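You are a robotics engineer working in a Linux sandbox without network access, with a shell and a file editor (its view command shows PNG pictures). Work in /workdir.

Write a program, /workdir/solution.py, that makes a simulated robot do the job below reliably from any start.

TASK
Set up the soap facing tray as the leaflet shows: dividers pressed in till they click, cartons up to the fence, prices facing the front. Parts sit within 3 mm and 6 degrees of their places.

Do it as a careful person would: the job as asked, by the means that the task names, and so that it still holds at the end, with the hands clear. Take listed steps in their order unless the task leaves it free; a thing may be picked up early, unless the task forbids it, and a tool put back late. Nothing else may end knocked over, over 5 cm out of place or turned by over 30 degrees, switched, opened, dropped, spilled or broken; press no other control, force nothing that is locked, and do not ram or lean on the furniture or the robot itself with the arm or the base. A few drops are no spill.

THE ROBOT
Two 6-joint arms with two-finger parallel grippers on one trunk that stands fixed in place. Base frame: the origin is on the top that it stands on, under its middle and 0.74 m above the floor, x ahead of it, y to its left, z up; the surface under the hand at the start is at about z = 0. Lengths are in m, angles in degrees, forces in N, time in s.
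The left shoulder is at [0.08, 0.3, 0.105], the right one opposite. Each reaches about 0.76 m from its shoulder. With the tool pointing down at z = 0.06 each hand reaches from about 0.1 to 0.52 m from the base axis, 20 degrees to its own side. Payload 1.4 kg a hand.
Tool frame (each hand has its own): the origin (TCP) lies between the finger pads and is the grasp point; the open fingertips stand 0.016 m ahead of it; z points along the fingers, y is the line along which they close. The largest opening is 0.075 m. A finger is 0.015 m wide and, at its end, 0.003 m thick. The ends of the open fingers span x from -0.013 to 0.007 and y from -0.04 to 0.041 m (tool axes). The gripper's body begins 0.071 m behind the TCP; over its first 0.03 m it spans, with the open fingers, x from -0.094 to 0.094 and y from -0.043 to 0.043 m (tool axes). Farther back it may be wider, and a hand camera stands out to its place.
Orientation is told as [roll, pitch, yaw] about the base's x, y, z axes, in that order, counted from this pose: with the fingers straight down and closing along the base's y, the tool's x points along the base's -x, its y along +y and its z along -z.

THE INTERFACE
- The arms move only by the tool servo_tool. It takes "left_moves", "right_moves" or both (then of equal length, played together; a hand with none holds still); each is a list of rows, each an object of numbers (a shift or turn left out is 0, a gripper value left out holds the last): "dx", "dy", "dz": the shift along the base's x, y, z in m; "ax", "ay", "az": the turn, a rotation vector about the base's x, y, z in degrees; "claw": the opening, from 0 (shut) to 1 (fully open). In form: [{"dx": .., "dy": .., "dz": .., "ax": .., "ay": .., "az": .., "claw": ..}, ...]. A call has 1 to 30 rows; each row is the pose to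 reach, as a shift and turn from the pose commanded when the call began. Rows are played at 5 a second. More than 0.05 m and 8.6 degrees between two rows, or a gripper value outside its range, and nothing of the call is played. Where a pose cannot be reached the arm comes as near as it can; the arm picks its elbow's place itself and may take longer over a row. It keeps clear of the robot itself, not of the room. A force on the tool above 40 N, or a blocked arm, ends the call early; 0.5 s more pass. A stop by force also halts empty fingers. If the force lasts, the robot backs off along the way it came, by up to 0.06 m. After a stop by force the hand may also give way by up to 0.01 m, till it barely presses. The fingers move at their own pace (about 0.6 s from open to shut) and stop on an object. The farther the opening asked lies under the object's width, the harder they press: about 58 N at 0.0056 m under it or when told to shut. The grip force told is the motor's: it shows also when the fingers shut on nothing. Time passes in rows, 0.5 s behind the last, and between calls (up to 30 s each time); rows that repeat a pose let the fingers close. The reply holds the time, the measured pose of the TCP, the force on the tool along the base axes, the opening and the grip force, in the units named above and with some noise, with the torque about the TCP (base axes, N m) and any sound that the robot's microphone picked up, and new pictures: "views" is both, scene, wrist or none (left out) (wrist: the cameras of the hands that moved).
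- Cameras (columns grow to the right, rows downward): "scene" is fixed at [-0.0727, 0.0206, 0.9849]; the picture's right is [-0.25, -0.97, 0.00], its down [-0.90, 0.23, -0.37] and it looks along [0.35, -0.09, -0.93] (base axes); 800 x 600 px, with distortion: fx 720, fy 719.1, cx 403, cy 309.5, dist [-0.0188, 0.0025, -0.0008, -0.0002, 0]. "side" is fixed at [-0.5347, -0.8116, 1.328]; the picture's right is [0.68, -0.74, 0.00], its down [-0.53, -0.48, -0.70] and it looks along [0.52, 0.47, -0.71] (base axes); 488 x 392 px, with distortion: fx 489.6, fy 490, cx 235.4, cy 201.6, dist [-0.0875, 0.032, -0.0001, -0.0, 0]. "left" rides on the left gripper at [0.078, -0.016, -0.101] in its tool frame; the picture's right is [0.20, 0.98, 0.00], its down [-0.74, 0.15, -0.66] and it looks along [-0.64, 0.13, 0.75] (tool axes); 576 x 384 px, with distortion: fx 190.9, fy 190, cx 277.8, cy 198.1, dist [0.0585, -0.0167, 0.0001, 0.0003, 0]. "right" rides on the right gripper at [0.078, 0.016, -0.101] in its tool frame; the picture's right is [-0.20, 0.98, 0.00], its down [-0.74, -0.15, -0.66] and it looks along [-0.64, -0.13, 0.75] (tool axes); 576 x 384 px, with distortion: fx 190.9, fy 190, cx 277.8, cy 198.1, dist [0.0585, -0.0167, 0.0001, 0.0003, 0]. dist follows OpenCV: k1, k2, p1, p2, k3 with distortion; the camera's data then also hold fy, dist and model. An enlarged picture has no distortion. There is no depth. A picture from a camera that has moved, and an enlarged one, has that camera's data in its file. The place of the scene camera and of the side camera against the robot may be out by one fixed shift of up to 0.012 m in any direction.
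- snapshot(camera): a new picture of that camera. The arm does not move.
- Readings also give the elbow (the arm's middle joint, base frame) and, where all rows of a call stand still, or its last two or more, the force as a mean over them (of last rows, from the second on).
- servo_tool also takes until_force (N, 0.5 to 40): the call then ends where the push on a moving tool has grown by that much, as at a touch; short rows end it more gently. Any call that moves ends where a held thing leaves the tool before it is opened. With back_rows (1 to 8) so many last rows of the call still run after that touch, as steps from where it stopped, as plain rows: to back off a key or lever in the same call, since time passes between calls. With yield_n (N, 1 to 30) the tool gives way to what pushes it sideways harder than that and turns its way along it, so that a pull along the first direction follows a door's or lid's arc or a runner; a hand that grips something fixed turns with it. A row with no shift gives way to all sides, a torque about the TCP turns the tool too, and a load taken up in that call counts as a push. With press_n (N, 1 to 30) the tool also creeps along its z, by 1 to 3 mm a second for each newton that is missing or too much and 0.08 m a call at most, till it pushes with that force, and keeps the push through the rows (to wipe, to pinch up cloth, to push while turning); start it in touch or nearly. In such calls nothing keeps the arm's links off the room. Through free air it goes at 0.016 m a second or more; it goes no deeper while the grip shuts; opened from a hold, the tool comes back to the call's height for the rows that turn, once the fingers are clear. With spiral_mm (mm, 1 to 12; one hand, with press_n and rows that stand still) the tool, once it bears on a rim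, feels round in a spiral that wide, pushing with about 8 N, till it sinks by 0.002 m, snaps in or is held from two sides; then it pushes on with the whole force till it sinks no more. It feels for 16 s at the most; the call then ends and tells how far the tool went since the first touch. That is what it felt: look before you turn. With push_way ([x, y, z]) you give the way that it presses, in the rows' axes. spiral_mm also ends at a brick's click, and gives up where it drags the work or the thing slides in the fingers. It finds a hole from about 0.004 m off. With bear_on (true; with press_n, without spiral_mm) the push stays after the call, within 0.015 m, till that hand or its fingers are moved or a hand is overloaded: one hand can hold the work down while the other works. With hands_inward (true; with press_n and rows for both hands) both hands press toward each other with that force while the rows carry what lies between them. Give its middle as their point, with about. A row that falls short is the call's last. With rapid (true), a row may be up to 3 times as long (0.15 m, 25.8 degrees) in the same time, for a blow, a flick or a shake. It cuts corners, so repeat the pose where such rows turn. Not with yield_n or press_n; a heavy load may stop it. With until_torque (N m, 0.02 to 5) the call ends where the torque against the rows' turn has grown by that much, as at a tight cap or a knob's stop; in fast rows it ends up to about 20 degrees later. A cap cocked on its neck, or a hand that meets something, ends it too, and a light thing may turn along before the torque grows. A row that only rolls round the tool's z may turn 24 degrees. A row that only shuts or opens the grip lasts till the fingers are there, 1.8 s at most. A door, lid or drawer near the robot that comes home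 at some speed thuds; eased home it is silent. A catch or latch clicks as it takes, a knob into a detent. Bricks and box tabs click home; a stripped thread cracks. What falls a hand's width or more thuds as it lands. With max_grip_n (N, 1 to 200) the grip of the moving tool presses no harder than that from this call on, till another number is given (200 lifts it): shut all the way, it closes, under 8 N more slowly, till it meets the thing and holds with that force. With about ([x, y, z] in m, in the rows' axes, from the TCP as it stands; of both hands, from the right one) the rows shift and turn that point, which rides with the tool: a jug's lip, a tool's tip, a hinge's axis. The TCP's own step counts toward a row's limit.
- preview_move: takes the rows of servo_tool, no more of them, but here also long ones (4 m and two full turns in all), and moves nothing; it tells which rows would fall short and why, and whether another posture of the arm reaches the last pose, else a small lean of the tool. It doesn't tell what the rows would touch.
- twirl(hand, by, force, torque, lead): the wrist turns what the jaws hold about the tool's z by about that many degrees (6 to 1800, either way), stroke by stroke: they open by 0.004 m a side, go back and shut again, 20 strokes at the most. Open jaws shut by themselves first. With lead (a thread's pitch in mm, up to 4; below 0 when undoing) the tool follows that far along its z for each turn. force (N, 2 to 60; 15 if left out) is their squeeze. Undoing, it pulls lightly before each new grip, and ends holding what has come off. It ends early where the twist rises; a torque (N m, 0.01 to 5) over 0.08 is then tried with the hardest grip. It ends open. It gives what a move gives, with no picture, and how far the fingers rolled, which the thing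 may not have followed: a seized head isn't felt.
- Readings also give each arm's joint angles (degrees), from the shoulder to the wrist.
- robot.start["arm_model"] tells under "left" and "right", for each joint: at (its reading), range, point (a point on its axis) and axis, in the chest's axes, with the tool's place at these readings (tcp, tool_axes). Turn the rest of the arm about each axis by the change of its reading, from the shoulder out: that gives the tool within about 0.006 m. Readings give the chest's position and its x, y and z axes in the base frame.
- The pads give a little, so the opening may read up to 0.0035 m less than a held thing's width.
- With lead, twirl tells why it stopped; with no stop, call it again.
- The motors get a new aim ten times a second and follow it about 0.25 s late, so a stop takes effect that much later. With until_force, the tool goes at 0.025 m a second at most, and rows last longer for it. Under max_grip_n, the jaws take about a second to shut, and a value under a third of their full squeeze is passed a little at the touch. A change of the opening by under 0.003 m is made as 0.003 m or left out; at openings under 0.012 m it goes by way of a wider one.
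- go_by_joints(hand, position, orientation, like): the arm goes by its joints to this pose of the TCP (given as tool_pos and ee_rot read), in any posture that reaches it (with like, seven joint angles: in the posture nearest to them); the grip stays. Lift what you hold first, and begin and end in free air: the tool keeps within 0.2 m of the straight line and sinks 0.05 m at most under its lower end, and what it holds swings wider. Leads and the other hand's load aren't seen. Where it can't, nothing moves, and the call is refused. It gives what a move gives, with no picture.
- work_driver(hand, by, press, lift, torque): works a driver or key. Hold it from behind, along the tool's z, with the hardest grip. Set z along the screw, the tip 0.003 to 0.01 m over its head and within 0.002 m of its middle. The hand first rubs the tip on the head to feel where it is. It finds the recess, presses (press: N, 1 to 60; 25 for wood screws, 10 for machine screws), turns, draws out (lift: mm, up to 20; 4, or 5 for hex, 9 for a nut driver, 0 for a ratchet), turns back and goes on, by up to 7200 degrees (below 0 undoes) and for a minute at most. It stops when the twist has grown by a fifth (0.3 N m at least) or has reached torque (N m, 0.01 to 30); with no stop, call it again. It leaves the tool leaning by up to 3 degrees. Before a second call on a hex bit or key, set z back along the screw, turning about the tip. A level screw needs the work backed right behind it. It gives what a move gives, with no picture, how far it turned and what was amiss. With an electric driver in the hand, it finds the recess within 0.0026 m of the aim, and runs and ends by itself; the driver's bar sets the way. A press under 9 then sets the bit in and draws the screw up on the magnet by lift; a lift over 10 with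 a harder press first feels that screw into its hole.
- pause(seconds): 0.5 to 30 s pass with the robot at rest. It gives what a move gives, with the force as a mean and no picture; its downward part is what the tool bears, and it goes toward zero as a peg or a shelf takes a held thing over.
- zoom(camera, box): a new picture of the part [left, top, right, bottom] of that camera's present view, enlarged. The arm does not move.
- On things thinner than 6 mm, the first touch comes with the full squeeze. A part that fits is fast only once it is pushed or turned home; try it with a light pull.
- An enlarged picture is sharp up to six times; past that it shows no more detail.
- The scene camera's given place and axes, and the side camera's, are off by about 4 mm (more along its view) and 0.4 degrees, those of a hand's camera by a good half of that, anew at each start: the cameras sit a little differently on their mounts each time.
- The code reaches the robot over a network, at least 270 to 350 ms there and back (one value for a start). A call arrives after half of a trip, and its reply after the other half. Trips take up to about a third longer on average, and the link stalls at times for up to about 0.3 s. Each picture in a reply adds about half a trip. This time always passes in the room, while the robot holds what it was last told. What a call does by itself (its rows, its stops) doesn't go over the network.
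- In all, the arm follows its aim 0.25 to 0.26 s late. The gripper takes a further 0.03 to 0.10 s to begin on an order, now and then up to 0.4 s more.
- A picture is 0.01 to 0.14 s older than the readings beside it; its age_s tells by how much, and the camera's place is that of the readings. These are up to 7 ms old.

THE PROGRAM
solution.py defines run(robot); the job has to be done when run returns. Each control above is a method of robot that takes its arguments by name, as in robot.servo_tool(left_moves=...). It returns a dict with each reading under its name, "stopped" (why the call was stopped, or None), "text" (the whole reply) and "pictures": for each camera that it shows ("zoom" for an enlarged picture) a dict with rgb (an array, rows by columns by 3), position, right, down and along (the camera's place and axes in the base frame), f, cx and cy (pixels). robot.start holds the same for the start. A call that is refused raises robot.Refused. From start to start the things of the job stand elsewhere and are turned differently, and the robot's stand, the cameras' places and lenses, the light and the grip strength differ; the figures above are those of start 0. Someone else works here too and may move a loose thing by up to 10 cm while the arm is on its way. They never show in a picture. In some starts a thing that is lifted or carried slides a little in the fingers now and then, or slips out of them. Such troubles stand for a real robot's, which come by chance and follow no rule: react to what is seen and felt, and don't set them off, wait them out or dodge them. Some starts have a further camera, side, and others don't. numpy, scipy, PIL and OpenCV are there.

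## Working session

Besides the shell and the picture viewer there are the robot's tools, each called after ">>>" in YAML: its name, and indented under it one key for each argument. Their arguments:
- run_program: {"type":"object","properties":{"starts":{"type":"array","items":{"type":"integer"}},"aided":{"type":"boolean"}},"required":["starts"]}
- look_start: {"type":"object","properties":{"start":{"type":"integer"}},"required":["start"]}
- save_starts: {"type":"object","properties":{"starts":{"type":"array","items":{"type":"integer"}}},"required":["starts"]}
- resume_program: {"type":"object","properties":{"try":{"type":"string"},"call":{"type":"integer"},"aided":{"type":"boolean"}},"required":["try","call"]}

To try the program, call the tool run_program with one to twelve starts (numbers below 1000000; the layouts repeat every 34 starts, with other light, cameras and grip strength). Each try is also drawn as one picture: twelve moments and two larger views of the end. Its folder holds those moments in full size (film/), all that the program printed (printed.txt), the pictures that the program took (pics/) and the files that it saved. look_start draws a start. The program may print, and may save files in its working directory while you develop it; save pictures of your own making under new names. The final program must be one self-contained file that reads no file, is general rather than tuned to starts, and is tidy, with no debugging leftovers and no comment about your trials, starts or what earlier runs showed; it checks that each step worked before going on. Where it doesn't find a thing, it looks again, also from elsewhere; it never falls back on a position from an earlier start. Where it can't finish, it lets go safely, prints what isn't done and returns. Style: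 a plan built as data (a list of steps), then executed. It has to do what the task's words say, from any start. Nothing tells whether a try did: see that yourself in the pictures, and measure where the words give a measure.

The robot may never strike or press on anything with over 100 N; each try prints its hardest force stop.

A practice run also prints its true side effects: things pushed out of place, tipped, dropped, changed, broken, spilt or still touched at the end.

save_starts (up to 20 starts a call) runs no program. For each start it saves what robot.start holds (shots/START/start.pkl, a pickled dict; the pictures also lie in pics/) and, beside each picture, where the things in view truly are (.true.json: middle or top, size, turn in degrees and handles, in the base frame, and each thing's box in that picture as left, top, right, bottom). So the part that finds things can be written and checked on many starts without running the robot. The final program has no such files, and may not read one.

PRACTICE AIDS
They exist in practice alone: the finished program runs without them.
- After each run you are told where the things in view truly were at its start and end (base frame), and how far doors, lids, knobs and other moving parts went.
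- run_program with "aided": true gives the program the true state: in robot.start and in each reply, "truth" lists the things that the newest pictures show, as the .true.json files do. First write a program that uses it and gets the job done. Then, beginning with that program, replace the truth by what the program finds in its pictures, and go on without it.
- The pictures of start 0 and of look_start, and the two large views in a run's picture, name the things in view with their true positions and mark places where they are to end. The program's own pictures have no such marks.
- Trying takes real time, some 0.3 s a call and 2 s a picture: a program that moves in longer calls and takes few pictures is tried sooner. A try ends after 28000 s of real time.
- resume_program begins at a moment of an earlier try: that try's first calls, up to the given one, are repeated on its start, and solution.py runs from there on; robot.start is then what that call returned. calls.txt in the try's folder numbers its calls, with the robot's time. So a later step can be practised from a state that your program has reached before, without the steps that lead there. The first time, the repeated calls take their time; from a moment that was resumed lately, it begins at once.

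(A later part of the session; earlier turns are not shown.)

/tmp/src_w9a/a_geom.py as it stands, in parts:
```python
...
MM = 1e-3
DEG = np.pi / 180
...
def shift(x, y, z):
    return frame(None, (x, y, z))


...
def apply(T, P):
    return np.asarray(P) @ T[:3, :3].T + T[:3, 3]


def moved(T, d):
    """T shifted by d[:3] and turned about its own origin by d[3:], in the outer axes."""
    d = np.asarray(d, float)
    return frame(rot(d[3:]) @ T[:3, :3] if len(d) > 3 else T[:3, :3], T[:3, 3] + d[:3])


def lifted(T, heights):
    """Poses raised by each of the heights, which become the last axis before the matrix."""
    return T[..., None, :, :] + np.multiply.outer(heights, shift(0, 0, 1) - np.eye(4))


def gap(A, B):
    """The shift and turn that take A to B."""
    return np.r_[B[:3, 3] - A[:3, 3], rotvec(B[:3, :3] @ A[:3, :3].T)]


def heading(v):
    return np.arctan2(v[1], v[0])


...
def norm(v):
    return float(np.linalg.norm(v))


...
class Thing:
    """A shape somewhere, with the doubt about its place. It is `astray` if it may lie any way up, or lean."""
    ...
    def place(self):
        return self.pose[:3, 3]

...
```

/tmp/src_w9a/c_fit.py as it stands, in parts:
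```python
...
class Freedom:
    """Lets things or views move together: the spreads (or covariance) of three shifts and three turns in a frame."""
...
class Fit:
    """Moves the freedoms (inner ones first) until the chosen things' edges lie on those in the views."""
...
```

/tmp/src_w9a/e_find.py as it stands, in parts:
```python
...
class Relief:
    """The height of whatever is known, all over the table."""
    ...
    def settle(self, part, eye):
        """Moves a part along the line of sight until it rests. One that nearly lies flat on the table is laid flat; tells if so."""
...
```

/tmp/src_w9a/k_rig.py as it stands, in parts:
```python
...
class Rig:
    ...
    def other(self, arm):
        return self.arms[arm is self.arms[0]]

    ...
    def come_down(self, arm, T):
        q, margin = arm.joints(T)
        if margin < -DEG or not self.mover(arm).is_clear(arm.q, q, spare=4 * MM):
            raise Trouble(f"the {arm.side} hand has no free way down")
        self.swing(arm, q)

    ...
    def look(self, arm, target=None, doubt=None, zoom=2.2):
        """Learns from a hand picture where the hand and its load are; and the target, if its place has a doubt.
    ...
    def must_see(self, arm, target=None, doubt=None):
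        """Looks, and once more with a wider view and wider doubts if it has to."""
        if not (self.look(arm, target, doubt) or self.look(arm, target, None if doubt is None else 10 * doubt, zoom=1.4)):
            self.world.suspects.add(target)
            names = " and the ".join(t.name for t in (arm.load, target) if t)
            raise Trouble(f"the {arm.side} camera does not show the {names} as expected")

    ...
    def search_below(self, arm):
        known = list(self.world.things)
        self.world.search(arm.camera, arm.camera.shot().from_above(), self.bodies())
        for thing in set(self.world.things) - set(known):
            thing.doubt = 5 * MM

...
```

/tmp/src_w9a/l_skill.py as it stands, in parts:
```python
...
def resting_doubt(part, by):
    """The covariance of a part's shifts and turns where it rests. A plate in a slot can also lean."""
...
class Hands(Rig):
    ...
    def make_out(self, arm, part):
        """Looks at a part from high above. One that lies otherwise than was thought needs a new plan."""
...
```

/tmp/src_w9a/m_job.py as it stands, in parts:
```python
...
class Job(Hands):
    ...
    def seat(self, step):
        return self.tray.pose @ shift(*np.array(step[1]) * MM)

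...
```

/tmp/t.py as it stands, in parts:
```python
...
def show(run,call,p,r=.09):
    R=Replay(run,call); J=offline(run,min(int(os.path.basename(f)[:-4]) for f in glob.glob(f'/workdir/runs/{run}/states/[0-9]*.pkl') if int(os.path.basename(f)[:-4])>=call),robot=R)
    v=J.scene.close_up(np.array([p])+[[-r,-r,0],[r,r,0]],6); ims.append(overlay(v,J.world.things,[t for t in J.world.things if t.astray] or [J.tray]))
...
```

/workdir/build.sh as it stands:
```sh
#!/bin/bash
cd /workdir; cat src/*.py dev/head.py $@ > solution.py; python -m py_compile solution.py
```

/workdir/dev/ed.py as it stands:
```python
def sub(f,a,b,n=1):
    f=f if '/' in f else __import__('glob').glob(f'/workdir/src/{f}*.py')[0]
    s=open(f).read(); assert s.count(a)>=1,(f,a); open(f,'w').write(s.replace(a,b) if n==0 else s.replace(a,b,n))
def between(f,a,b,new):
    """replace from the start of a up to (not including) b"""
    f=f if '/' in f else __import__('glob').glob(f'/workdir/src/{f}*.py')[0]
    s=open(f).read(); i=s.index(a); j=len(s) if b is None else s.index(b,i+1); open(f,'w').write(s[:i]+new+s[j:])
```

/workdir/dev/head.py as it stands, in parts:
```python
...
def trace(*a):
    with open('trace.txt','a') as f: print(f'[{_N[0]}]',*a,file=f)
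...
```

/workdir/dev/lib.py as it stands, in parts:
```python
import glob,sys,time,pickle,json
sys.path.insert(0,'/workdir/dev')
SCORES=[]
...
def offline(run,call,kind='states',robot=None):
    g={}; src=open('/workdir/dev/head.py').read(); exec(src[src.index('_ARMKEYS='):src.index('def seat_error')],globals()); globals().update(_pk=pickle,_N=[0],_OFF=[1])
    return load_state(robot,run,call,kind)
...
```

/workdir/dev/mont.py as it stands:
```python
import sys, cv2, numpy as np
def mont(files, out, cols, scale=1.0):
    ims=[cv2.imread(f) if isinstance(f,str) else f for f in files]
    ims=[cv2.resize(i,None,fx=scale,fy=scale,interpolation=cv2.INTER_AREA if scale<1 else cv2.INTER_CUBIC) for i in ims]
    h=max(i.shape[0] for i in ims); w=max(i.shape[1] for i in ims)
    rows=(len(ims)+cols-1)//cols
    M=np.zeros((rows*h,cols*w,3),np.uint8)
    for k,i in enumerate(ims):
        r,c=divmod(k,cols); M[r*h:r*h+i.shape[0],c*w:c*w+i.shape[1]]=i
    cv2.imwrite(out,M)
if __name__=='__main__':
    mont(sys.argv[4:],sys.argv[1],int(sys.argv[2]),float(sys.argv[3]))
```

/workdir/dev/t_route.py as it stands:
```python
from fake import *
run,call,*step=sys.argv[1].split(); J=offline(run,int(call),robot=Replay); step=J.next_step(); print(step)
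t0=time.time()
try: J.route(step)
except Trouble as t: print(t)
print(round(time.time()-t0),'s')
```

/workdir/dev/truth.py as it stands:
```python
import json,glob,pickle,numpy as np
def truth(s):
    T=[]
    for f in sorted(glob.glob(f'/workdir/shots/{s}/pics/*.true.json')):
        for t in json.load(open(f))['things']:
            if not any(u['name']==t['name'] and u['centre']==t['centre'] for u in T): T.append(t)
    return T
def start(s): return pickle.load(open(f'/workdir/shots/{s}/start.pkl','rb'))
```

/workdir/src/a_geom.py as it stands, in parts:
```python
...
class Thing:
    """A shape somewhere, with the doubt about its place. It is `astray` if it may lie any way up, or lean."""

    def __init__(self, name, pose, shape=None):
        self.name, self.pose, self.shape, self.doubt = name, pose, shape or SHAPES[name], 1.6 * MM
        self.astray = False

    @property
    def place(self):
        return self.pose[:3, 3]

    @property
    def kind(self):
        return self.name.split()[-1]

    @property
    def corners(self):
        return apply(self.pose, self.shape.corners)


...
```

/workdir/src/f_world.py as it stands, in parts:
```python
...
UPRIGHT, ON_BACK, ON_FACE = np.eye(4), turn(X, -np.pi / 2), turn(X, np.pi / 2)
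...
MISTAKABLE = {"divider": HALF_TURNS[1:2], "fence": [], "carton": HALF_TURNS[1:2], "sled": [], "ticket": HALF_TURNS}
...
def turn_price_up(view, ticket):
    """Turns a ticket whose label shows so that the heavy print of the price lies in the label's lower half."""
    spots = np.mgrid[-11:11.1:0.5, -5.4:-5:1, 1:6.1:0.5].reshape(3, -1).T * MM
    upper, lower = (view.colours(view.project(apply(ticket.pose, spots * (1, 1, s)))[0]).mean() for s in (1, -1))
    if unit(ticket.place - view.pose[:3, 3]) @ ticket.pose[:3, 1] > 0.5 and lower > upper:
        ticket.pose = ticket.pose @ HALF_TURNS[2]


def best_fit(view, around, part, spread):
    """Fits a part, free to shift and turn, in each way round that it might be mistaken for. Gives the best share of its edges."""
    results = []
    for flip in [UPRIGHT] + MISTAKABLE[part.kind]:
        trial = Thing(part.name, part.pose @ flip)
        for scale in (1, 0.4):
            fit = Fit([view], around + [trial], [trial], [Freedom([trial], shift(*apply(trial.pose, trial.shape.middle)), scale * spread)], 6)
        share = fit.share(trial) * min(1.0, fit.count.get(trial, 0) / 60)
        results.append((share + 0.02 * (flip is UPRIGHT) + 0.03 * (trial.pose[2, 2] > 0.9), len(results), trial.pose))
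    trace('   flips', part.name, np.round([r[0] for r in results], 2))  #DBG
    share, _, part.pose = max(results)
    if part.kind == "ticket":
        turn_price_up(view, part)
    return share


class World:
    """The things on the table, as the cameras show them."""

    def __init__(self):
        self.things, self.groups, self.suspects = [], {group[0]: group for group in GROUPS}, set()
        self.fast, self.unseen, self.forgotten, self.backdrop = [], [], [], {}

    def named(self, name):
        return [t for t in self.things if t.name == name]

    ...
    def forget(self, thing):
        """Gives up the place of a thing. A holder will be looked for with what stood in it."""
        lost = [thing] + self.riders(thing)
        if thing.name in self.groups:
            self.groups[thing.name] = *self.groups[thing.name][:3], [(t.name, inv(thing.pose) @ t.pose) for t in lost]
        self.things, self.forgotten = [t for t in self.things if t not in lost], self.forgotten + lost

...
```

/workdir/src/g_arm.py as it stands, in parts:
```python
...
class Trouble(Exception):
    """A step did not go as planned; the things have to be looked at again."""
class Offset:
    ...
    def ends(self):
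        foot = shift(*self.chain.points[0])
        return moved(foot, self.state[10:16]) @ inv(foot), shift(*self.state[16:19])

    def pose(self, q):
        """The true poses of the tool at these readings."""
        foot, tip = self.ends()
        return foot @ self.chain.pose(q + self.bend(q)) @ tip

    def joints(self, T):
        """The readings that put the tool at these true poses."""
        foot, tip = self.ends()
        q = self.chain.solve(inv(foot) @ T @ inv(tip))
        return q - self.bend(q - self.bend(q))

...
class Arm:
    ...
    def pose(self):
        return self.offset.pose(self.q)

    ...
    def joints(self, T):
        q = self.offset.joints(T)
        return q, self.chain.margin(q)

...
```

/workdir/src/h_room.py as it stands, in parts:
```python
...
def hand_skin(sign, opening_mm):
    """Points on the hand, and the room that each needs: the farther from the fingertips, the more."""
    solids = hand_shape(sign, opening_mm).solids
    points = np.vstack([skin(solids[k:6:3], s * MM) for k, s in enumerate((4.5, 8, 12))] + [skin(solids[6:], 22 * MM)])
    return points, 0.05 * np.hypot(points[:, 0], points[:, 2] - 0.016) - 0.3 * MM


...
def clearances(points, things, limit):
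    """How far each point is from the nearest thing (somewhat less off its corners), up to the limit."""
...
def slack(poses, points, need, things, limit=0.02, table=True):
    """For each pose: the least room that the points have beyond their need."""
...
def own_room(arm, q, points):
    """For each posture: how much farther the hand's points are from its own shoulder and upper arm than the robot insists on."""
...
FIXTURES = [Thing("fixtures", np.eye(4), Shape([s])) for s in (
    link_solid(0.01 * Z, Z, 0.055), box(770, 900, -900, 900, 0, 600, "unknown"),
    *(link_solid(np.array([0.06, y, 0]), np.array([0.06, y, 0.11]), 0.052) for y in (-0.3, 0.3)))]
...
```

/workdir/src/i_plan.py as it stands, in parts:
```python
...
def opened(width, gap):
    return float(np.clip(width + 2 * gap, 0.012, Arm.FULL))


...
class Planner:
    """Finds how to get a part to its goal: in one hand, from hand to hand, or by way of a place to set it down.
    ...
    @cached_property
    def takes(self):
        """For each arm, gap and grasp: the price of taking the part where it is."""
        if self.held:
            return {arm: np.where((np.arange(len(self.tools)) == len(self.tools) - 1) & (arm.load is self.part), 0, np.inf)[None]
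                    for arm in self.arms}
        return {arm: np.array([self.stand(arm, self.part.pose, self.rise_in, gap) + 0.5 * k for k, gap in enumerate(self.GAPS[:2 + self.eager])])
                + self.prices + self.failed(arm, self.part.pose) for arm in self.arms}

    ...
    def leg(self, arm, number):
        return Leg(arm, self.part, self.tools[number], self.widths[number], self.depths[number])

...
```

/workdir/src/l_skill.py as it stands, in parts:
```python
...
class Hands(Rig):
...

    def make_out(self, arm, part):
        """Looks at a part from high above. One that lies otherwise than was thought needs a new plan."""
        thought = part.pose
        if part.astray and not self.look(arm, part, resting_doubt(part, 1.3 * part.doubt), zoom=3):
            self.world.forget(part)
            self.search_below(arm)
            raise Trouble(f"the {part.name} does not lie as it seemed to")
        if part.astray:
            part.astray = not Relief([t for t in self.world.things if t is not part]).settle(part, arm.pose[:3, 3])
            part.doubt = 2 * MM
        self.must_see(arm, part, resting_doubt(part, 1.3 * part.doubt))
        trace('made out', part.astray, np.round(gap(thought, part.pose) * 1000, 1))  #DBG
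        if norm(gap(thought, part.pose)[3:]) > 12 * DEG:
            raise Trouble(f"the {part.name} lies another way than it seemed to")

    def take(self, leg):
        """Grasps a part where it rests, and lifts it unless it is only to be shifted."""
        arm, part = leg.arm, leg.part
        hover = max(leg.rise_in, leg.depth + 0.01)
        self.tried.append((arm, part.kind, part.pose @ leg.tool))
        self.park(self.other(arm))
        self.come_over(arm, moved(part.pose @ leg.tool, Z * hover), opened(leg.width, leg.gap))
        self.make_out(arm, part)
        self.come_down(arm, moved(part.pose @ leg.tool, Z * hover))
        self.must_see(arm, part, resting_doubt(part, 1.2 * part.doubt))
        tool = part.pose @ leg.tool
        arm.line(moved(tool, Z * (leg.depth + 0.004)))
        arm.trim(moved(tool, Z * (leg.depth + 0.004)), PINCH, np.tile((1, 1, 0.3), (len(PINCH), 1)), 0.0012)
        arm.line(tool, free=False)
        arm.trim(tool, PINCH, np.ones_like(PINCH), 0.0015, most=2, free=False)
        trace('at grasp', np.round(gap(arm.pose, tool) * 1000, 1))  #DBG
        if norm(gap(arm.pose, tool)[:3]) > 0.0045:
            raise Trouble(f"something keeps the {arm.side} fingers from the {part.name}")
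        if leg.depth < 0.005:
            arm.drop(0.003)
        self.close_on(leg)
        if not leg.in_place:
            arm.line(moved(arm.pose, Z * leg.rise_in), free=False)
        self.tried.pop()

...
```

```bash
cd /workdir && cat > /tmp/p.py <<'EOF'
import sys; sys.path.insert(0,'/workdir/dev')
from ed import *
sub('a_','''    """A shape somewhere, with the doubt about its place. It is `astray` if it may lie any way up, or lean."""
''','''    """A shape somewhere, with the doubt about its place.

    It is `astray` if it may lie any way up, or lean; `lead` tells how clearly it has shown which way round it is."""
''')
sub('a_','self.astray = False\n','self.astray, self.lead = False, 0.02\n')
between('f_','def best_fit','class World','''def best_fit(view, around, part, spread):
    """Fits a part, free to shift and turn, in each way round that it might be mistaken for. Earlier pictures keep their vote.

    Gives the share of its edges that show."""
    results = []
    for flip in [UPRIGHT] + MISTAKABLE[part.kind]:
        trial = Thing(part.name, part.pose @ flip)
        for scale in (1, 0.4):
            fit = Fit([view], around + [trial], [trial], [Freedom([trial], shift(*apply(trial.pose, trial.shape.middle)), scale * spread)], 6)
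        share = fit.share(trial) * min(1.0, fit.count.get(trial, 0) / 60) + 0.02 + 0.03 * (trial.pose[2, 2] > 0.9)
        results.append((share + part.lead * (flip is UPRIGHT), len(results), share, trial.pose))
    trace('   flips', part.name, round(part.lead, 2), np.round([r[2] for r in results], 2))  #DBG
    vote, k, share, part.pose = max(results)
    part.lead = min(0.2, vote - max((other[0] for other in results if other[1] != k), default=0))
    if part.kind == "ticket":
        turn_price_up(view, part)
    return share


''')
between('l_','    def make_out','    def take','''    def make_out(self, arm, part, doubt):
        """Looks at a part that is to be taken. One that lies otherwise than was thought needs a new plan."""
        thought = part.pose
        if part.astray and not self.look(arm, part, resting_doubt(part, doubt * part.doubt), zoom=3):
            self.world.forget(part)
            self.search_below(arm)
            raise Trouble(f"the {part.name} does not lie as it seemed to")
        if part.astray:
            lies_flat = Relief([t for t in self.world.things if t is not part]).settle(part, arm.pose[:3, 3])
            part.astray, part.doubt = not lies_flat or part.lead < 0.15, 2 * MM
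        self.must_see(arm, part, resting_doubt(part, doubt * part.doubt))
        trace('made out', part.astray, round(part.lead, 2), np.round(gap(thought, part.pose) * 1000, 1))  #DBG
        if norm(gap(thought, part.pose)[3:]) > 12 * DEG:
            raise Trouble(f"the {part.name} lies another way than it seemed to")

''')
sub('l_','''        self.make_out(arm, part)
        self.come_down(arm, moved(part.pose @ leg.tool, Z * hover))
        self.must_see(arm, part, resting_doubt(part, 1.2 * part.doubt))
''','''        self.make_out(arm, part)
        self.come_down(arm, moved(part.pose @ leg.tool, Z * hover))
        self.confirm(arm, part)
''')
between('l_','    def make_out','    def take','''    def make_out(self, arm, part):
        """Looks at a part from high above. One that has gone astray is first made out anew."""
        thought = part.pose
        if part.astray and not self.look(arm, part, resting_doubt(part, 1.3 * part.doubt), zoom=3):
            self.world.forget(part)
            self.search_below(arm)
            raise Trouble(f"the {part.name} does not lie as it seemed to")
        if part.astray:
            lies_flat = Relief([t for t in self.world.things if t is not part]).settle(part, arm.pose[:3, 3])
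            part.astray, part.doubt = not lies_flat or part.lead < 0.15, 2 * MM
        self.confirm(arm, part, thought)

    def confirm(self, arm, part, thought):
        """Looks at a part that is to be taken. One that lies otherwise than was thought needs a new plan."""
        self.must_see(arm, part, resting_doubt(part, 1.25 * part.doubt))
        trace('made out', part.astray, round(part.lead, 2), np.round(gap(thought, part.pose) * 1000, 1)) if part.lead > 0.02 else 0  #DBG
        if norm(gap(thought, part.pose)[3:]) > 12 * DEG:
            raise Trouble(f"the {part.name} lies another way than it seemed to")

''')
sub('l_','self.confirm(arm, part)\n','self.confirm(arm, part, part.pose)\n')
EOF
python /tmp/p.py; grep -n "def settle" -A28 src/e_find.py; ./build.sh; ls runs/019_start7/states runs/018_start7/states | tr '\n' ' '
```

```text
170:    def settle(self, part, eye):
171-        """Moves a part along the line of sight until it rests. One that nearly lies flat on the table is laid flat; tells if so."""
172-        middle, faces = apply(part.pose, part.shape.middle), ConvexHull(part.shape.corners - part.shape.middle).equations
173-        faces = faces[faces[:, :3] @ part.pose[2, :3] < -np.cos(7 * DEG)]
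174-        flat = len(faces) > 0 and self.gaps(apply(part.pose, part_skin(part.name)) * (1, 1, 0)) == 0
175-        tip = rot(cross(part.pose[:3, :3] @ faces[faces[:, 3].argmax(), :3], -Z)) if flat else np.eye(3)
176-        pose = shift(*middle) @ frame(tip) @ shift(*-middle) @ part.pose
177-        sink = self.gaps(apply(pose, part_skin(part.name)))
178-        flat = flat and abs(sink) < 0.012
179-        part.pose = moved(pose if flat else part.pose, (eye - middle) * np.clip(sink, -0.012, 0.012) / (eye - middle)[2] * (-1 if flat else -0.5))
180-        return flat
181-
182-
183-def silhouette_scores(view, evidence, shape, poses):
184-    """The evidence that the shape covers at each pose."""
185-    spots = np.rint(16 * view.project(placed(poses, shape.corners))[0]).astype(np.int32)
186-    ends = np.cumsum([len(s.corners) for s in shape.solids])
187-    parts = [slice(end - len(s.corners), end) for s, end in zip(shape.solids, ends) if s.paint not in ("label", "unknown")]
188-    scores = []
189-    for uv in spots:
190-        lo, hi = np.maximum(uv.min(0) // 16, 0), np.maximum(uv.max(0) // 16 + 2, 0)
191-        window = evidence[lo[1]:hi[1], lo[0]:hi[0]]
192-        mask = np.zeros(window.shape, np.uint8)
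193-        for part in parts if window.size else ():
194-            cv2.fillConvexPoly(mask, cv2.convexHull((uv[part] - 16 * lo).astype(np.int32)), 1, cv2.LINE_8, 4)
195-        scores.append(window[mask > 0].sum())
196-    return np.array(scores)
197-
198-
runs/018_start7/states: 127.pkl 158.pkl 211.pkl 244.pkl 260.pkl 289.pkl 320.pkl 33.pkl 350.pkl 375.pkl 398.pkl 449.pkl 495.pkl 508.pkl 534.pkl 552.pkl 567.pkl 587.pkl 607.pkl 632.pkl 64.pkl 653.pkl 668.pkl 689.pkl 700.pkl 714.pkl 93.pkl start.pkl  runs/019_start7/states: 497.pkl 510.pkl 526.pkl 539.pkl 546.pkl 565.pkl 571.pkl 595.pkl 619.pkl 622.pkl 625.pkl 628.pkl 631.pkl start.pkl 
```

```bash
cd /workdir/dev && export OMP_NUM_THREADS=1 && grep -n "=====\|route\|TROUBLE" ../runs/019_start7/trace.txt | cut -c1-220 | head -40; cat lib.py | head -60; cat fake.py
```

```text
8:[497] ===== ('yellow ticket', (70, -49.4, 40)) 1 1050
9:[497] route 2.5 yellow ticket [ 0.165 -0.175  0.005] [('left', [[-1.0, -0.0, -0.0], [0.0, 0.94, 0.34], [0.0, -0.01, -0.0]]), ('right', [[0.0, 1.0, 0.0], [0.34, 0.0, -0.94], [-0.0, 0.0, 0.02]])] last  
14:[503] TROUBLE the left camera does not show the yellow ticket as expected
30:[510] ===== ('yellow ticket', (70, -49.4, 40)) 2 1087
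56:[516] route 11.8 yellow ticket [ 0.184 -0.424  0.023] [('right', [[-0.0, -0.0, -1.0], [-0.77, 0.64, 0.0], [0.02, -0.01, 0.0]]), ('left', [[1.0, 0.0, 0.0], [0.0, -0.77, -0.64], [0.0, 0.01, 0.02]])] last  EAGER
61:[523] TROUBLE the yellow ticket does not lie as it seemed to
70:[526] ===== ('yellow ticket', (70, -49.4, 40)) 3 1133
71:[526] route 7.8 pink carton [ 0.16  -0.346  0.036] [('right', [[1.0, 0.0, 0.0], [0.0, 0.17, -0.98], [0.0, -0.0, 0.03]])] [ 0.34  -0.39   0.036]  
80:[534] TROUBLE something keeps the right fingers from the pink carton
90:[539] ===== ('yellow ticket', (70, -49.4, 40)) 4 1159
91:[539] route 8.5 pink carton [ 0.16  -0.346  0.036] [('right', [[-0.0, -1.0, -0.0], [0.17, 0.0, -0.98], [-0.0, 0.0, 0.03]])] [ 0.34  -0.39   0.036]  
93:[540] TROUBLE the right arm was stopped: stopped in row 11 (right hand): the force on the tool passed its limit at 42 N (the readings are from after the stop); the commanded pose is now the measured one
102:[546] ===== ('yellow ticket', (70, -49.4, 40)) 5 1177
103:[546] route 8.8 pink carton [ 0.16  -0.346  0.036] [('right', [[0.0, 1.0, 0.0], [0.0, 0.0, -1.0], [0.0, 0.0, 0.03]])] [ 0.34  -0.39   0.036]  
114:[556] TROUBLE the right arm was stopped: stopped in row 7 (right hand): the held thing left the tool; the commanded pose is now the measured one
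132:[565] ===== ('yellow ticket', (70, -49.4, 40)) 6 1216
133:[565] route 9.0 pink carton [ 0.157 -0.341  0.036] [('right', [[1.0, 0.0, 0.0], [0.0, 0.17, -0.98], [0.0, -0.0, 0.03]])] [ 0.34  -0.39   0.036]  
138:[568] TROUBLE the pink carton lies another way than it seemed to
147:[571] ===== ('yellow ticket', (70, -49.4, 40)) 7 1231
148:[571] route 8.6 yellow ticket [ 0.15  -0.27   0.005] [('right', [[0.0, 0.0, 1.0], [-0.5, 0.87, 0.0], [0.02, -0.01, 0.0]])] [ 0.145 -0.195  0.005]  EAGER
163:[586] TROUBLE something keeps the right fingers from the yellow ticket
172:[595] ===== ('yellow ticket', (70, -49.4, 40)) 8 1287
173:[595] route 12.2 yellow ticket [ 0.145 -0.271  0.006] [('right', [[0.0, 0.0, 1.0], [-0.5, 0.87, 0.0], [0.02, -0.01, 0.0]])] [ 0.145 -0.195  0.005]  EAGER
188:[610] TROUBLE something keeps the right fingers from the yellow ticket
197:[619] ===== ('yellow ticket', (70, -49.4, 40)) 9 1345
198:[619] TROUBLE no hand can bring the yellow ticket to its place
207:[622] ===== ('yellow ticket', (70, -49.4, 40)) 10 1353
208:[622] TROUBLE no hand can bring the yellow ticket to its place
217:[625] ===== ('yellow ticket', (70, -49.4, 40)) 11 1360
218:[625] TROUBLE no hand can bring the yellow ticket to its place
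227:[628] ===== ('yellow ticket', (70, -49.4, 40)) 12 1368
228:[628] TROUBLE no hand can bring the yellow ticket to its place
237:[631] ===== ('yellow ticket', (70, -49.4, 40)) 13 1375
import glob,sys,time,pickle,json
sys.path.insert(0,'/workdir/dev')
SCORES=[]
def trace(*a):
    if len(sys.argv)==2: print(*a)
for _f in sorted(glob.glob('/workdir/src/*.py')): exec(compile(open(_f).read(),_f,'exec'))
from mont import mont
from truth import truth,start
def overlay(view,things,chosen=None,scale=1,gamma=1.0,im=None,col=(0,255,0)):
    if im is None:
        im=(255*(view.rgb[...,::-1]/255.)**gamma).astype(np.uint8)
        im=cv2.resize(im,None,fx=scale,fy=scale,interpolation=cv2.INTER_CUBIC)
    e=Edges(view,things,chosen or things,pitch=2)
    for u in e.uv:
        x,y=np.rint((u+.5)*scale-.5).astype(int); im[y:y+1+(scale>1),x:x+1+(scale>1)]=col
    return im
def true_things(T):
    out=[]
    for t in T:
        n=t['name']; c=t['centre']; P=shift(*c)@turn(Z,t['yaw']*DEG)
        if 'base' in n: out.append(Thing('tray',shift(c[0],c[1],0)@turn(Z,t['yaw']*DEG)))
        elif 'ticket' in n: out.append(Thing(n.split()[0]+' ticket',P@turn(X,-t['tilt']*DEG)))
        elif 'carton' in n: out.append(Thing(n.split()[0]+' carton',P))
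        else: out.append(Thing(n.split()[-1],P))
    return out
def logcall(*a): pass
def loglook(*a): pass
def save_case(*a): pass
def offline(run,call,kind='states',robot=None):
    g={}; src=open('/workdir/dev/head.py').read(); exec(src[src.index('_ARMKEYS='):src.index('def seat_error')],globals()); globals().update(_pk=pickle,_N=[0],_OFF=[1])
    return load_state(robot,run,call,kind)
np.set_printoptions(linewidth=200,suppress=True,precision=2)
def seat_error(*a): return ''
import os
def picture_of(run,call):
    d=f'/workdir/runs/{run}'; calls=[int(l.split()[0]) for l in open(d+'/texts.txt') if l.split()[1] in('zoom','snapshot')]
    files=sorted((f for f in glob.glob(d+'/pics/*.json') if not os.path.basename(f).startswith('000')),key=lambda f:int(os.path.basename(f).split('_')[0]))
    f=files[calls.index(call)]; P=json.load(open(f)); P['rgb']=cv2.imread(f[:-4]+'png')[...,::-1].copy(); return P
"""Offline stand-in for the scene camera, from the saved tiles."""
from lib import *
def dec(p): return {**p,'rgb':cv2.imdecode(p['rgb'],1)}
class FakeCam:
    def __init__(s,n):
        D=s.D=pickle.load(open(f'/workdir/parked/{n}.pkl','rb')); s.scene=dec(D['scene']); s.zooms=0
        s.start={**D['start'],'pictures':{c:dec(p) for c,p in D['start']['pictures'].items()}}
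        v=View(s.scene); s.k=k=3.2; s.big=cv2.resize(v.rgb,None,fx=k,fy=k,interpolation=cv2.INTER_CUBIC); s.f=v.f*k; s.c=(v.c+.5)*k-.5
        for p in D['tiles']:
            t=View(dec(p)); r=s.f/t.f; M=np.array([[r,0,s.c[0]-r*t.c[0]],[0,r,s.c[1]-r*t.c[1]]])
            w=cv2.warpAffine(t.rgb,M,s.big.shape[1::-1],flags=cv2.INTER_CUBIC); m=np.zeros(t.rgb.shape[:2],np.uint8); m[20:-20,20:-20]=1
            m=cv2.warpAffine(m,M,s.big.shape[1::-1],flags=cv2.INTER_NEAREST)>0; s.big[m]=w[m]
    def snapshot(s,camera): return {'pictures':{'scene':s.scene},'stopped':None}
    def zoom(s,camera,box):
        s.zooms+=1; l,t,r,b=box; z=800/(r-l); p={k:v for k,v in s.scene.items() if k not in('dist','fy')}
        p['f']=s.scene['f']*z; p['cx']=(s.scene['cx']+.5-l)*z-.5; p['cy']=(s.scene['cy']+.5-t)*z-.5; q=p['f']/s.f
        p['rgb']=cv2.warpAffine(s.big,np.array([[q,0,p['cx']-q*s.c[0]],[0,q,p['cy']-q*s.c[1]]]),(800,int((b-t)*z)),flags=cv2.INTER_CUBIC)
        return {'pictures':{'zoom':p},'stopped':None}
class Replay(FakeCam):
    """the scene snapshot of a run at a call, with the zooms that followed it"""
    class Refused(Exception): pass
    def __init__(s,run,call):
        L={int(l.split()[0]):l for l in open(f'/workdir/runs/{run}/texts.txt')}
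        call=min(k for k in L if k>=call and 'snapshot' in L[k][:20]); s.scene=picture_of(run,call); s.zooms=0
        v=View(s.scene); s.k=k=3.5; s.big=cv2.resize(v.rgb,None,fx=k,fy=k,interpolation=cv2.INTER_CUBIC); s.f=v.f*k; s.c=(v.c+.5)*k-.5
        while ' zoom ' in L.get(call+1,'') and 'scene' in L[call+1][:60]:
            call+=1; t=View(picture_of(run,call)); r=s.f/t.f; M=np.array([[r,0,s.c[0]-r*t.c[0]],[0,r,s.c[1]-r*t.c[1]]])
            w=cv2.warpAffine(t.rgb,M,s.big.shape[1::-1],flags=cv2.INTER_CUBIC); m=np.zeros(t.rgb.shape[:2],np.uint8); m[10:-10,10:-10]=1
            m=cv2.warpAffine(m,M,s.big.shape[1::-1],flags=cv2.INTER_NEAREST)>0; s.big[m]=w[m]
    def snapshot(s,camera): return {**FakeCam.snapshot(s,camera),'text':''}
    def zoom(s,camera,box): return {**FakeCam.zoom(s,camera,box),'text':''}
```

```bash
cd /workdir/dev && export OMP_NUM_THREADS=1 && (python t_route.py '019_start7 526' & python t_route.py '019_start7 571'; wait) 2>&1 | cut -c1-250; python - <<'EOF'
from fake import *
J=offline('019_start7',571,robot=Replay)
for t in J.world.things: print(t.name,np.round(t.place*1000),round(heading(t.pose[:3,0])/DEG),t.astray)
EOF
```

```text
('sled', (0, -21, 37))
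route 0.6 sled [ 0.39 -0.21  0.04] [('right', [[0.0, 1.0, 0.0], [0.17, 0.0, -0.98], [-0.0, 0.05, 0.02]])] last in place 
1 s
('yellow ticket', (70, -49.4, 40))
route 9.3 yellow ticket [ 0.15 -0.27  0.01] [('right', [[0.0, 0.0, 1.0], [-0.5, 0.87, 0.0], [0.02, -0.01, 0.0]])] [ 0.16 -0.1   0.01]  EAGER
3 s
leaflet [555. -47.  -0.] -92 False
tray [ 375. -205.    0.] 84 False
stand [ 494. -191.    0.] -90 False
fence [ 423. -211.   28.] -96 False
rack [216.  51.   0.] -89 False
divider [ 383. -100.   33.] -96 False
divider [ 375. -169.   33.] -96 False
divider [ 367. -239.   33.] -96 False
divider [ 360. -309.   33.] -96 False
rail [ 254. -212.    0.] -90 False
sled [ 403. -137.   37.] 84 False
sled [ 394. -207.   37.] 84 False
sled [ 387. -277.   37.] 84 False
pink carton [ 427. -391.   36.] 89 False
pink ticket [ 416. -279.   40.] 84 False
green carton [ 332. -498.   36.] 92 False
green carton [356. -15.  36.] 150 False
green ticket [ 423. -211.   40.] 84 False
yellow carton [ 167. -474.   36.] 110 False
yellow carton [ 512. -383.   36.] 77 False
yellow ticket [ 150. -270.    5.] 115 False
pink carton [ 158. -343.   36.] 76 False
```

```bash
cd /workdir/dev && export OMP_NUM_THREADS=1 && cat > /tmp/t.py <<'EOF'
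import sys; sys.path.insert(0,'/workdir/dev')
from fake import *
J=offline('019_start7',571,robot=Replay)
step=('yellow ticket', (70, -49.4, 40)); part=J.world.named('yellow ticket')[0]
print(part.pose)
for eager in (False,True):
    P=Planner(J.arms,J.world.things,J.clutter,[],part,J.seat(step),eager)
    for arm in J.arms:
        t=P.takes[arm]; print(eager,arm.side,t.min(1),np.isfinite(t).sum(1))
        tools=part.pose@P.tools
        some=np.flatnonzero((tools[:, 2, 2] < -np.cos(56 * DEG)) & (np.abs(tools[:, 2, 1]) < 0.42))
        path=lifted(tools[some],np.linspace(0,P.rise_in,4)); ends,m=arm.joints(path[:,::3]); m=m.min(1)
        for k,i in enumerate(some):
            if m[k]>0 and not eager:
                pts,need=hand_skin(arm.sign,round(opened(P.widths[i],0.0055)/MM))
                rooms={t.name:slack(path[k],pts,need,[t],0.02,False).min() for t in P.things+FIXTURES}; w=min(rooms,key=rooms.get)
                print('   ',np.round(tools[i,:3,1],2),np.round(tools[i,:3,2],2),'margin',round(m[k]/DEG),w,round(rooms[w]*1000,1),'table',round(slack(path[k],pts,need,[],0.02).min()*1000,1),'own',round(own_room(arm,ends[k],pts).min()*1000))
EOF
python /tmp/t.py | awk 'NR<8 || NR%2==0' | head -70
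```

```text
[[-0.43 -0.   -0.9   0.15]
 [ 0.9  -0.   -0.43 -0.27]
 [ 0.   -1.    0.    0.01]
 [ 0.    0.    0.    1.  ]]
False left [inf inf] [0 0]
    [ 0.9   0.43 -0.  ] [ 0.21 -0.45 -0.87] margin 19 pink carton 7.1 table 7.6 own 196
    [ 0.9   0.43 -0.  ] [ 0.27 -0.58 -0.77] margin 45 pink carton 15.7 table 7.6 own 213
    [ 0.9   0.43 -0.  ] [ 0.33 -0.69 -0.64] margin 58 leaflet 20.0 table -6.9 own 227
    [ 0.9   0.43 -0.  ] [ 0.27 -0.58 -0.77] margin 40 pink carton 8.1 table 7.6 own 211
    [ 0.9   0.43 -0.  ] [ 0.21 -0.45 -0.87] margin 27 pink carton 14.1 table 7.6 own 198
    [ 0.9   0.43 -0.  ] [ 0.33 -0.69 -0.64] margin 57 leaflet 20.0 table -6.9 own 227
    [-0.43  0.9   0.  ] [ 0.45  0.21 -0.87] margin 13 pink carton -8.7 table 7.6 own -35
    [-0.43  0.9   0.  ] [ 0.16  0.07 -0.98] margin 21 pink carton -12.2 table 7.6 own -42
    [-0.43  0.9   0.  ] [-0.16 -0.07 -0.98] margin 21 pink carton -3.5 table 7.6 own -33
    [-0.43  0.9   0.  ] [-0.45 -0.21 -0.87] margin 15 rail -5.5 table 7.2 own -1
    [-0.43  0.9   0.  ] [-0.69 -0.33 -0.64] margin 7 rail -10.7 table -29.6 own 15
    [-0.43  0.9   0.  ] [ 0.31  0.15 -0.94] margin 18 pink carton -12.2 table 7.6 own -37
    [-0.43  0.9   0.  ] [-0. -0. -1.] margin 24 pink carton -7.4 table 7.6 own -33
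    [-0.43  0.9   0.  ] [-0.31 -0.15 -0.94] margin 19 rail -2.0 table 7.6 own -12
    [-0.43  0.9   0.  ] [-0.58 -0.27 -0.77] margin 11 rail -10.4 table -10.5 own 12
    [-0.43  0.9   0.  ] [ 0.58  0.27 -0.77] margin 3 pink carton -6.5 table 7.6 own -42
    [-0.43  0.9   0.  ] [ 0.31  0.15 -0.94] margin 17 pink carton -11.0 table 7.6 own -34
    [-0.43  0.9   0.  ] [-0. -0. -1.] margin 22 pink carton -10.8 table 7.6 own -41
    [-0.43  0.9   0.  ] [-0.31 -0.15 -0.94] margin 18 rail -2.5 table 7.6 own -21
    [-0.43  0.9   0.  ] [-0.58 -0.27 -0.77] margin 12 rail -10.4 table -10.5 own 4
    [-0.43  0.9   0.  ] [ 0.58  0.27 -0.77] margin 4 pink carton -6.8 table 4.8 own -41
    [ 0.9   0.43 -0.  ] [-0.27  0.58 -0.77] margin 17 pink carton -17.9 table -10.5 own -15
    [-0.9  -0.43  0.  ] [-0.15  0.31 -0.94] margin 11 pink carton 2.2 table 7.6 own -22
    [-0.9  -0.43  0.  ] [-0.07  0.16 -0.98] margin 15 pink carton 9.7 table 7.6 own -21
    [-0.9  -0.43  0.  ] [-0. -0. -1.] margin 17 leaflet 20.0 table 7.6 own -19
    [-0.9  -0.43  0.  ] [ 0.07 -0.16 -0.98] margin 18 leaflet 20.0 table 7.6 own -15
    [-0.9  -0.43  0.  ] [ 0.15 -0.31 -0.94] margin 18 leaflet 20.0 table 7.6 own -13
    [-0.9  -0.43  0.  ] [ 0.21 -0.45 -0.87] margin 18 leaflet 20.0 table 7.2 own -11
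    [-0.9  -0.43  0.  ] [ 0.33 -0.69 -0.64] margin 16 leaflet 20.0 table -29.6 own -2
    [ 0.9   0.43 -0.  ] [-0.27  0.58 -0.77] margin 17 pink carton -18.0 table -10.5 own -5
    [-0.9  -0.43  0.  ] [-0.15  0.31 -0.94] margin 4 pink carton -0.9 table 7.6 own -22
    [-0.9  -0.43  0.  ] [-0.07  0.16 -0.98] margin 14 pink carton 6.4 table 7.6 own -21
    [-0.9  -0.43  0.  ] [-0. -0. -1.] margin 16 pink carton 13.2 table 7.6 own -19
    [-0.9  -0.43  0.  ] [ 0.07 -0.16 -0.98] margin 17 pink carton 16.3 table 7.6 own -18
    [-0.9  -0.43  0.  ] [ 0.15 -0.31 -0.94] margin 18 pink carton 16.3 table 7.6 own -15
    [-0.9  -0.43  0.  ] [ 0.21 -0.45 -0.87] margin 18 pink carton 16.6 table 7.2 own -13
    [-0.9  -0.43  0.  ] [ 0.27 -0.58 -0.77] margin 18 pink carton 17.3 table -10.5 own -11
    [ 0.9   0.43 -0.  ] [-0.33  0.69 -0.64] margin 17 pink carton -19.0 table -29.6 own -18
    [ 0.9   0.43 -0.  ] [-0.21  0.45 -0.87] margin 18 pink carton -18.9 table 7.2 own -27
    [ 0.9   0.43 -0.  ] [-0.15  0.31 -0.94] margin 17 pink carton -18.9 table 7.6 own -30
    [ 0.9   0.43 -0.  ] [-0.07  0.16 -0.98] margin 17 pink carton -16.7 table 7.6 own -30
    [ 0.9   0.43 -0.  ] [-0. -0. -1.] margin 16 pink carton -15.1 table 7.6 own -29
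    [ 0.9   0.43 -0.  ] [ 0.07 -0.16 -0.98] margin 13 pink carton -1.9 table 7.6 own -29
    [ 0.9   0.43 -0.  ] [ 0.15 -0.31 -0.94] margin 9 pink carton 5.6 table 7.6 own -26
    [-0.9  -0.43  0.  ] [ 0.27 -0.58 -0.77] margin 17 leaflet 20.0 table -10.5 own 0
True left [inf inf inf] [0 0 0]
```

```bash
cd /workdir/dev && export OMP_NUM_THREADS=1 && sed -i 's/rooms={t.name:slack/rooms={t.name+str(n):slack/; s/for t in P.things+FIXTURES}/for n,t in enumerate(FIXTURES+P.things)}/' /tmp/t.py && python /tmp/t.py | head -22; python t_self.py | head -60
```

```text
[[-0.43 -0.   -0.9   0.15]
 [ 0.9  -0.   -0.43 -0.27]
 [ 0.   -1.    0.    0.01]
 [ 0.    0.    0.    1.  ]]
False left [inf inf] [0 0]
    [ 0.9   0.43 -0.  ] [ 0.21 -0.45 -0.87] margin 19 fixtures2 -13.5 table 7.6 own 196
    [ 0.9   0.43 -0.  ] [ 0.27 -0.58 -0.77] margin 45 fixtures2 -14.2 table 7.6 own 213
    [ 0.9   0.43 -0.  ] [ 0.33 -0.69 -0.64] margin 58 fixtures2 -14.9 table -6.9 own 227
    [ 0.9   0.43 -0.  ] [ 0.21 -0.45 -0.87] margin 8 fixtures2 -13.1 table 7.6 own 192
    [ 0.9   0.43 -0.  ] [ 0.27 -0.58 -0.77] margin 40 fixtures2 -13.9 table 7.6 own 211
    [ 0.9   0.43 -0.  ] [ 0.33 -0.69 -0.64] margin 58 fixtures2 -14.4 table -6.9 own 226
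    [ 0.9   0.43 -0.  ] [ 0.21 -0.45 -0.87] margin 27 fixtures2 -14.1 table 7.6 own 198
    [ 0.9   0.43 -0.  ] [ 0.27 -0.58 -0.77] margin 50 fixtures2 -14.3 table 7.6 own 214
    [ 0.9   0.43 -0.  ] [ 0.33 -0.69 -0.64] margin 57 fixtures2 -13.9 table -6.9 own 227
False right [inf inf] [0 0]
    [-0.43  0.9   0.  ] [ 0.45  0.21 -0.87] margin 13 fixtures2 -43.6 table 7.6 own -35
    [-0.43  0.9   0.  ] [ 0.31  0.15 -0.94] margin 17 fixtures2 -48.1 table 7.6 own -37
    [-0.43  0.9   0.  ] [ 0.16  0.07 -0.98] margin 21 fixtures2 -46.2 table 7.6 own -42
    [-0.43  0.9   0.  ] [-0. -0. -1.] margin 23 fixtures2 -47.0 table 7.6 own -38
    [-0.43  0.9   0.  ] [-0.16 -0.07 -0.98] margin 21 fixtures2 -31.6 table 7.6 own -33
    [-0.43  0.9   0.  ] [-0.31 -0.15 -0.94] margin 18 fixtures2 -16.2 table 7.6 own -16
    [-0.43  0.9   0.  ] [-0.45 -0.21 -0.87] margin 15 rail13 -5.5 table 7.2 own -1
Counter({('own', 0, ''): 1537, ('trunk', 0, ''): 228, ('far', 0, ''): 226, ('own', 1, "the arm would meet the robot's body"): 116, ('own', 1, '?'): 70, ('trunk', 1, "the arm would meet the robot's body"): 21, ('far', 1, '?'): 20, ('trunk', 1, '?'): 17, ('far', 1, 'the arm would meet the other arm'): 14, ('far', 1, "the arm would meet the robot's body"): 5, ('own', 1, "the arm can't take that pose from this posture"): 1, ('own', 1, 'joint 4 at its end (1 is at the shoulder)'): 1, ('own', 1, 'joint 6 at its end (1 is at the shoulder)'): 1, ('far', 1, 'joint 6 at its end (1 is at the shoulder)'): 1, ('far', 1, "the arm can't take that pose from this posture"): 1})
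own foot ok   [45. 56. 63. 75. 91.] bad [ 38.  52.  66.  87. 108. 162.] 1537 187.0
own upper ok   [24. 39. 44. 53. 68.] bad [ 22.  34.  44.  69.  81. 135.] 1537 187.0
[[ 109   97    9    6   13   16   30  105   51   -3   50  -52]
 [  88   68    7    7   50  -52    6  -88  109    7   50  -52]
 [  88   34    3   95   -6  -88    5  -43  186   95    1  -88]
 [  80   62    7  -46  -44 -152   59   53  124  -46  -44 -152]
 [  71   26    6   95   -1  -88   31    0  173   95   -1  -88]
 [  70   26    3    6   40   16   67   21   81   95    1  -88]
 [  66   51    8    8   70  -50   59  -29   88    7   70  -68]
 [  65   20   10    6  -38   16   65   -6   37   95   33  -88]
 [  65   45    5   95   33  -95   65   -2  107   95   33  -95]
 [  60   42    6   95   33  -95   56  -23  115   95   33  -95]
 [  58   43    8    7  -50  -63   20   53  121  -13  -50  -63]
 [  58   44    7  -46   44 -152   11   52  134  -46   44 -132]
 [  58   39    5    8   70  -50   22   49  131    8   70  -50]
 [  57   42   11    6   40   16   -7   57   80    6   45   -8]
 [  57   40    6   -3   70  -52    1  -55  126  -15   70  -50]
 [  55   39    9  -95   70  -52   -3   55   91  -85   70  -63]
 [  53   37    5  -85  -70  -86   13  -49  126  -85  -70  -63]
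 [  51   40    8   69  -33  -88  -19   21  153   69  -33  -88]
 [  51   37    7  -24   50  -52   25  -44   96  -44   50  -86]
 [  51   37    9  -24   50  -52   25  -44   96  -44   50  -86]
 [  49   34    3   -3   50  -52   44   20  105  -24   50  -52]
 [  48   36    7    7  -70  -63   22  -38  131    7  -70  -52]
 [  47   29    7  -85   70  -63   47   -1  116  -95   70  -66]
 [  47   34    6  -18  -70  -90   42   17  122  -18  -70  -90]
 [  43   31    9   95  -33  -88   18  -13  146   95  -33  -88]
 [  35   37    9  -95   70  -50   32  -13   64  -95   70  -66]]
trunk foot ok   [ 0.  1.  4. 15. 34.] bad [  5.  11.  35. 110. 120. 133.] 228 38.0
trunk upper ok   [ 55.  67.  74. 111. 141.] bad [123. 200. 218. 237. 242. 252.] 228 38.0
[[ 115   93    9    7   70  -52   90  -72   80   95   -1 -124]
 [  26  236   10    7  -70  -90   23   11  178  -15  -31 -215]
 [  11  147    4    1   70  -90   11    1  100   95   33 -124]
 [   6  198    7   95    6 -110    6   -2  290  -82  -70  -90]
 [   6  122    5  -68   27 -215   -4   -4  244   95   33 -124]
 [   4  135   10    7   70  -90    0    4  126   95   -1 -124]
 [   1  114   11  -85   70  -63   -1    0   98   95   33 -124]]
```

```bash
cd /workdir/dev && export OMP_NUM_THREADS=1 && cat > /tmp/t.py <<'EOF'
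import sys; sys.path.insert(0,'/workdir/dev')
from fake import *
J=offline('019_start7',571,robot=Replay)
step=('yellow ticket', (70, -49.4, 40)); part=J.world.named('yellow ticket')[0]
P=Planner(J.arms,J.world.things,J.clutter,[],part,J.seat(step),False); arm=J.arms[0]
tools=part.pose@P.tools
some=np.flatnonzero((tools[:, 2, 2] < -np.cos(56 * DEG)) & (np.abs(tools[:, 2, 1]) < 0.42))
path=lifted(tools[some],np.linspace(0,P.rise_in,4)); ends,m=arm.joints(path[:,::3]); m=m.min(1)
for k,i in enumerate(some):
    if m[k]>0:
        pts,need=hand_skin(arm.sign,round(opened(P.widths[i],0.0055)/MM))
        W=apply(path[k,0],pts); c=clearances(W,[FIXTURES[2]],.02)-need; j=c.argmin(); print(P.widths[i],np.round(pts[j]*1000),np.round(W[j]*1000),c[j]*1000,need[j]*1000)
EOF
python /tmp/t.py; sed -n 95,113p ../src/b_models.py; python - <<'EOF'
import cv2
a=cv2.imread('/workdir/start0/pics/000_side.png'); b=cv2.imread('/workdir/start0/pics/000_scene.png')
a=cv2.resize(a,None,fx=2,fy=2,interpolation=cv2.INTER_CUBIC)
import numpy as np
im=np.zeros((784,976+800,3),np.uint8); im[:,:976]=a; im[:600,976:]=b; cv2.imwrite('/workdir/v/a.png',im)
EOF
```

```text
0.0305 [-44. -54. -90.] [  95. -281.  118.] -13.537002164252872 5.438466694161429
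0.0305 [-66. -54. -90.] [  94. -278.  129.] -14.184393565330154 5.939624040217914
0.0305 [-85. -54. -86.] [  91. -272.  136.] -14.904472531462417 6.340007530116213
0.0305 [-13. -54. -86.] [  90. -269.  100.] -13.093883878148436 4.853736508592576
0.0305 [-44. -54. -90.] [  92. -274.  115.] -13.913065092457364 5.438466694161429
0.0305 [-64. -54. -86.] [  91. -271.  121.] -14.358293349511973 5.73990893971093
0.0305 [-44. -54. -90.] [  90. -270.  118.] -14.082077479688735 5.438466694161429
0.0305 [-85. -54. -86.] [  96. -282.  138.] -14.344767654830708 6.340007530116213
0.0305 [-95. -54. -63.] [  96. -283.  130.] -13.872566067315944 5.8905896326602045
    rings = [[(x, side * (opening / 2 / MM + y), z) for x, outer in ((front, 1), (back, 0.8 + 0.2 * bulk))
              for y in (inner, inner + outer * ((thick if bulk else thin) - inner))]
             for z, front, back, inner, thin, thick in levels]
    return [Solid(rings[k] + rings[k + 1], "finger") for k in range(3)]


def body_solids(camera_y, opening):
    """The gripper's body, its wrist, and the camera on its stalk."""
    wide = max(50, opening / 2 / MM + 33)
    ring = [(-46 + 44 * np.cos(t), 44 * np.sin(t)) for t in np.arange(8) * np.pi / 4]
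    stalk = [(x, y + s * 11, z + t * 13) for x, y, z in ((-20, 0, -128), (70, camera_y, -113)) for s in SIDES for t in SIDES]
    return [box(-95, 7, -wide, wide, -90, -52, "unknown", False), prism(ring, 2, -215, -90, "unknown"),
            box(62, 95, camera_y - 17, camera_y + 17, -124, -88, "unknown"), Solid(stalk, "unknown")]


@lru_cache(maxsize=None)
def hand_shape(sign, opening_mm):
    opening = opening_mm * MM
    return Shape([s for side in SIDES for s in finger_solids(side, opening, 1)] + body_solids(-16 * sign, opening))
```

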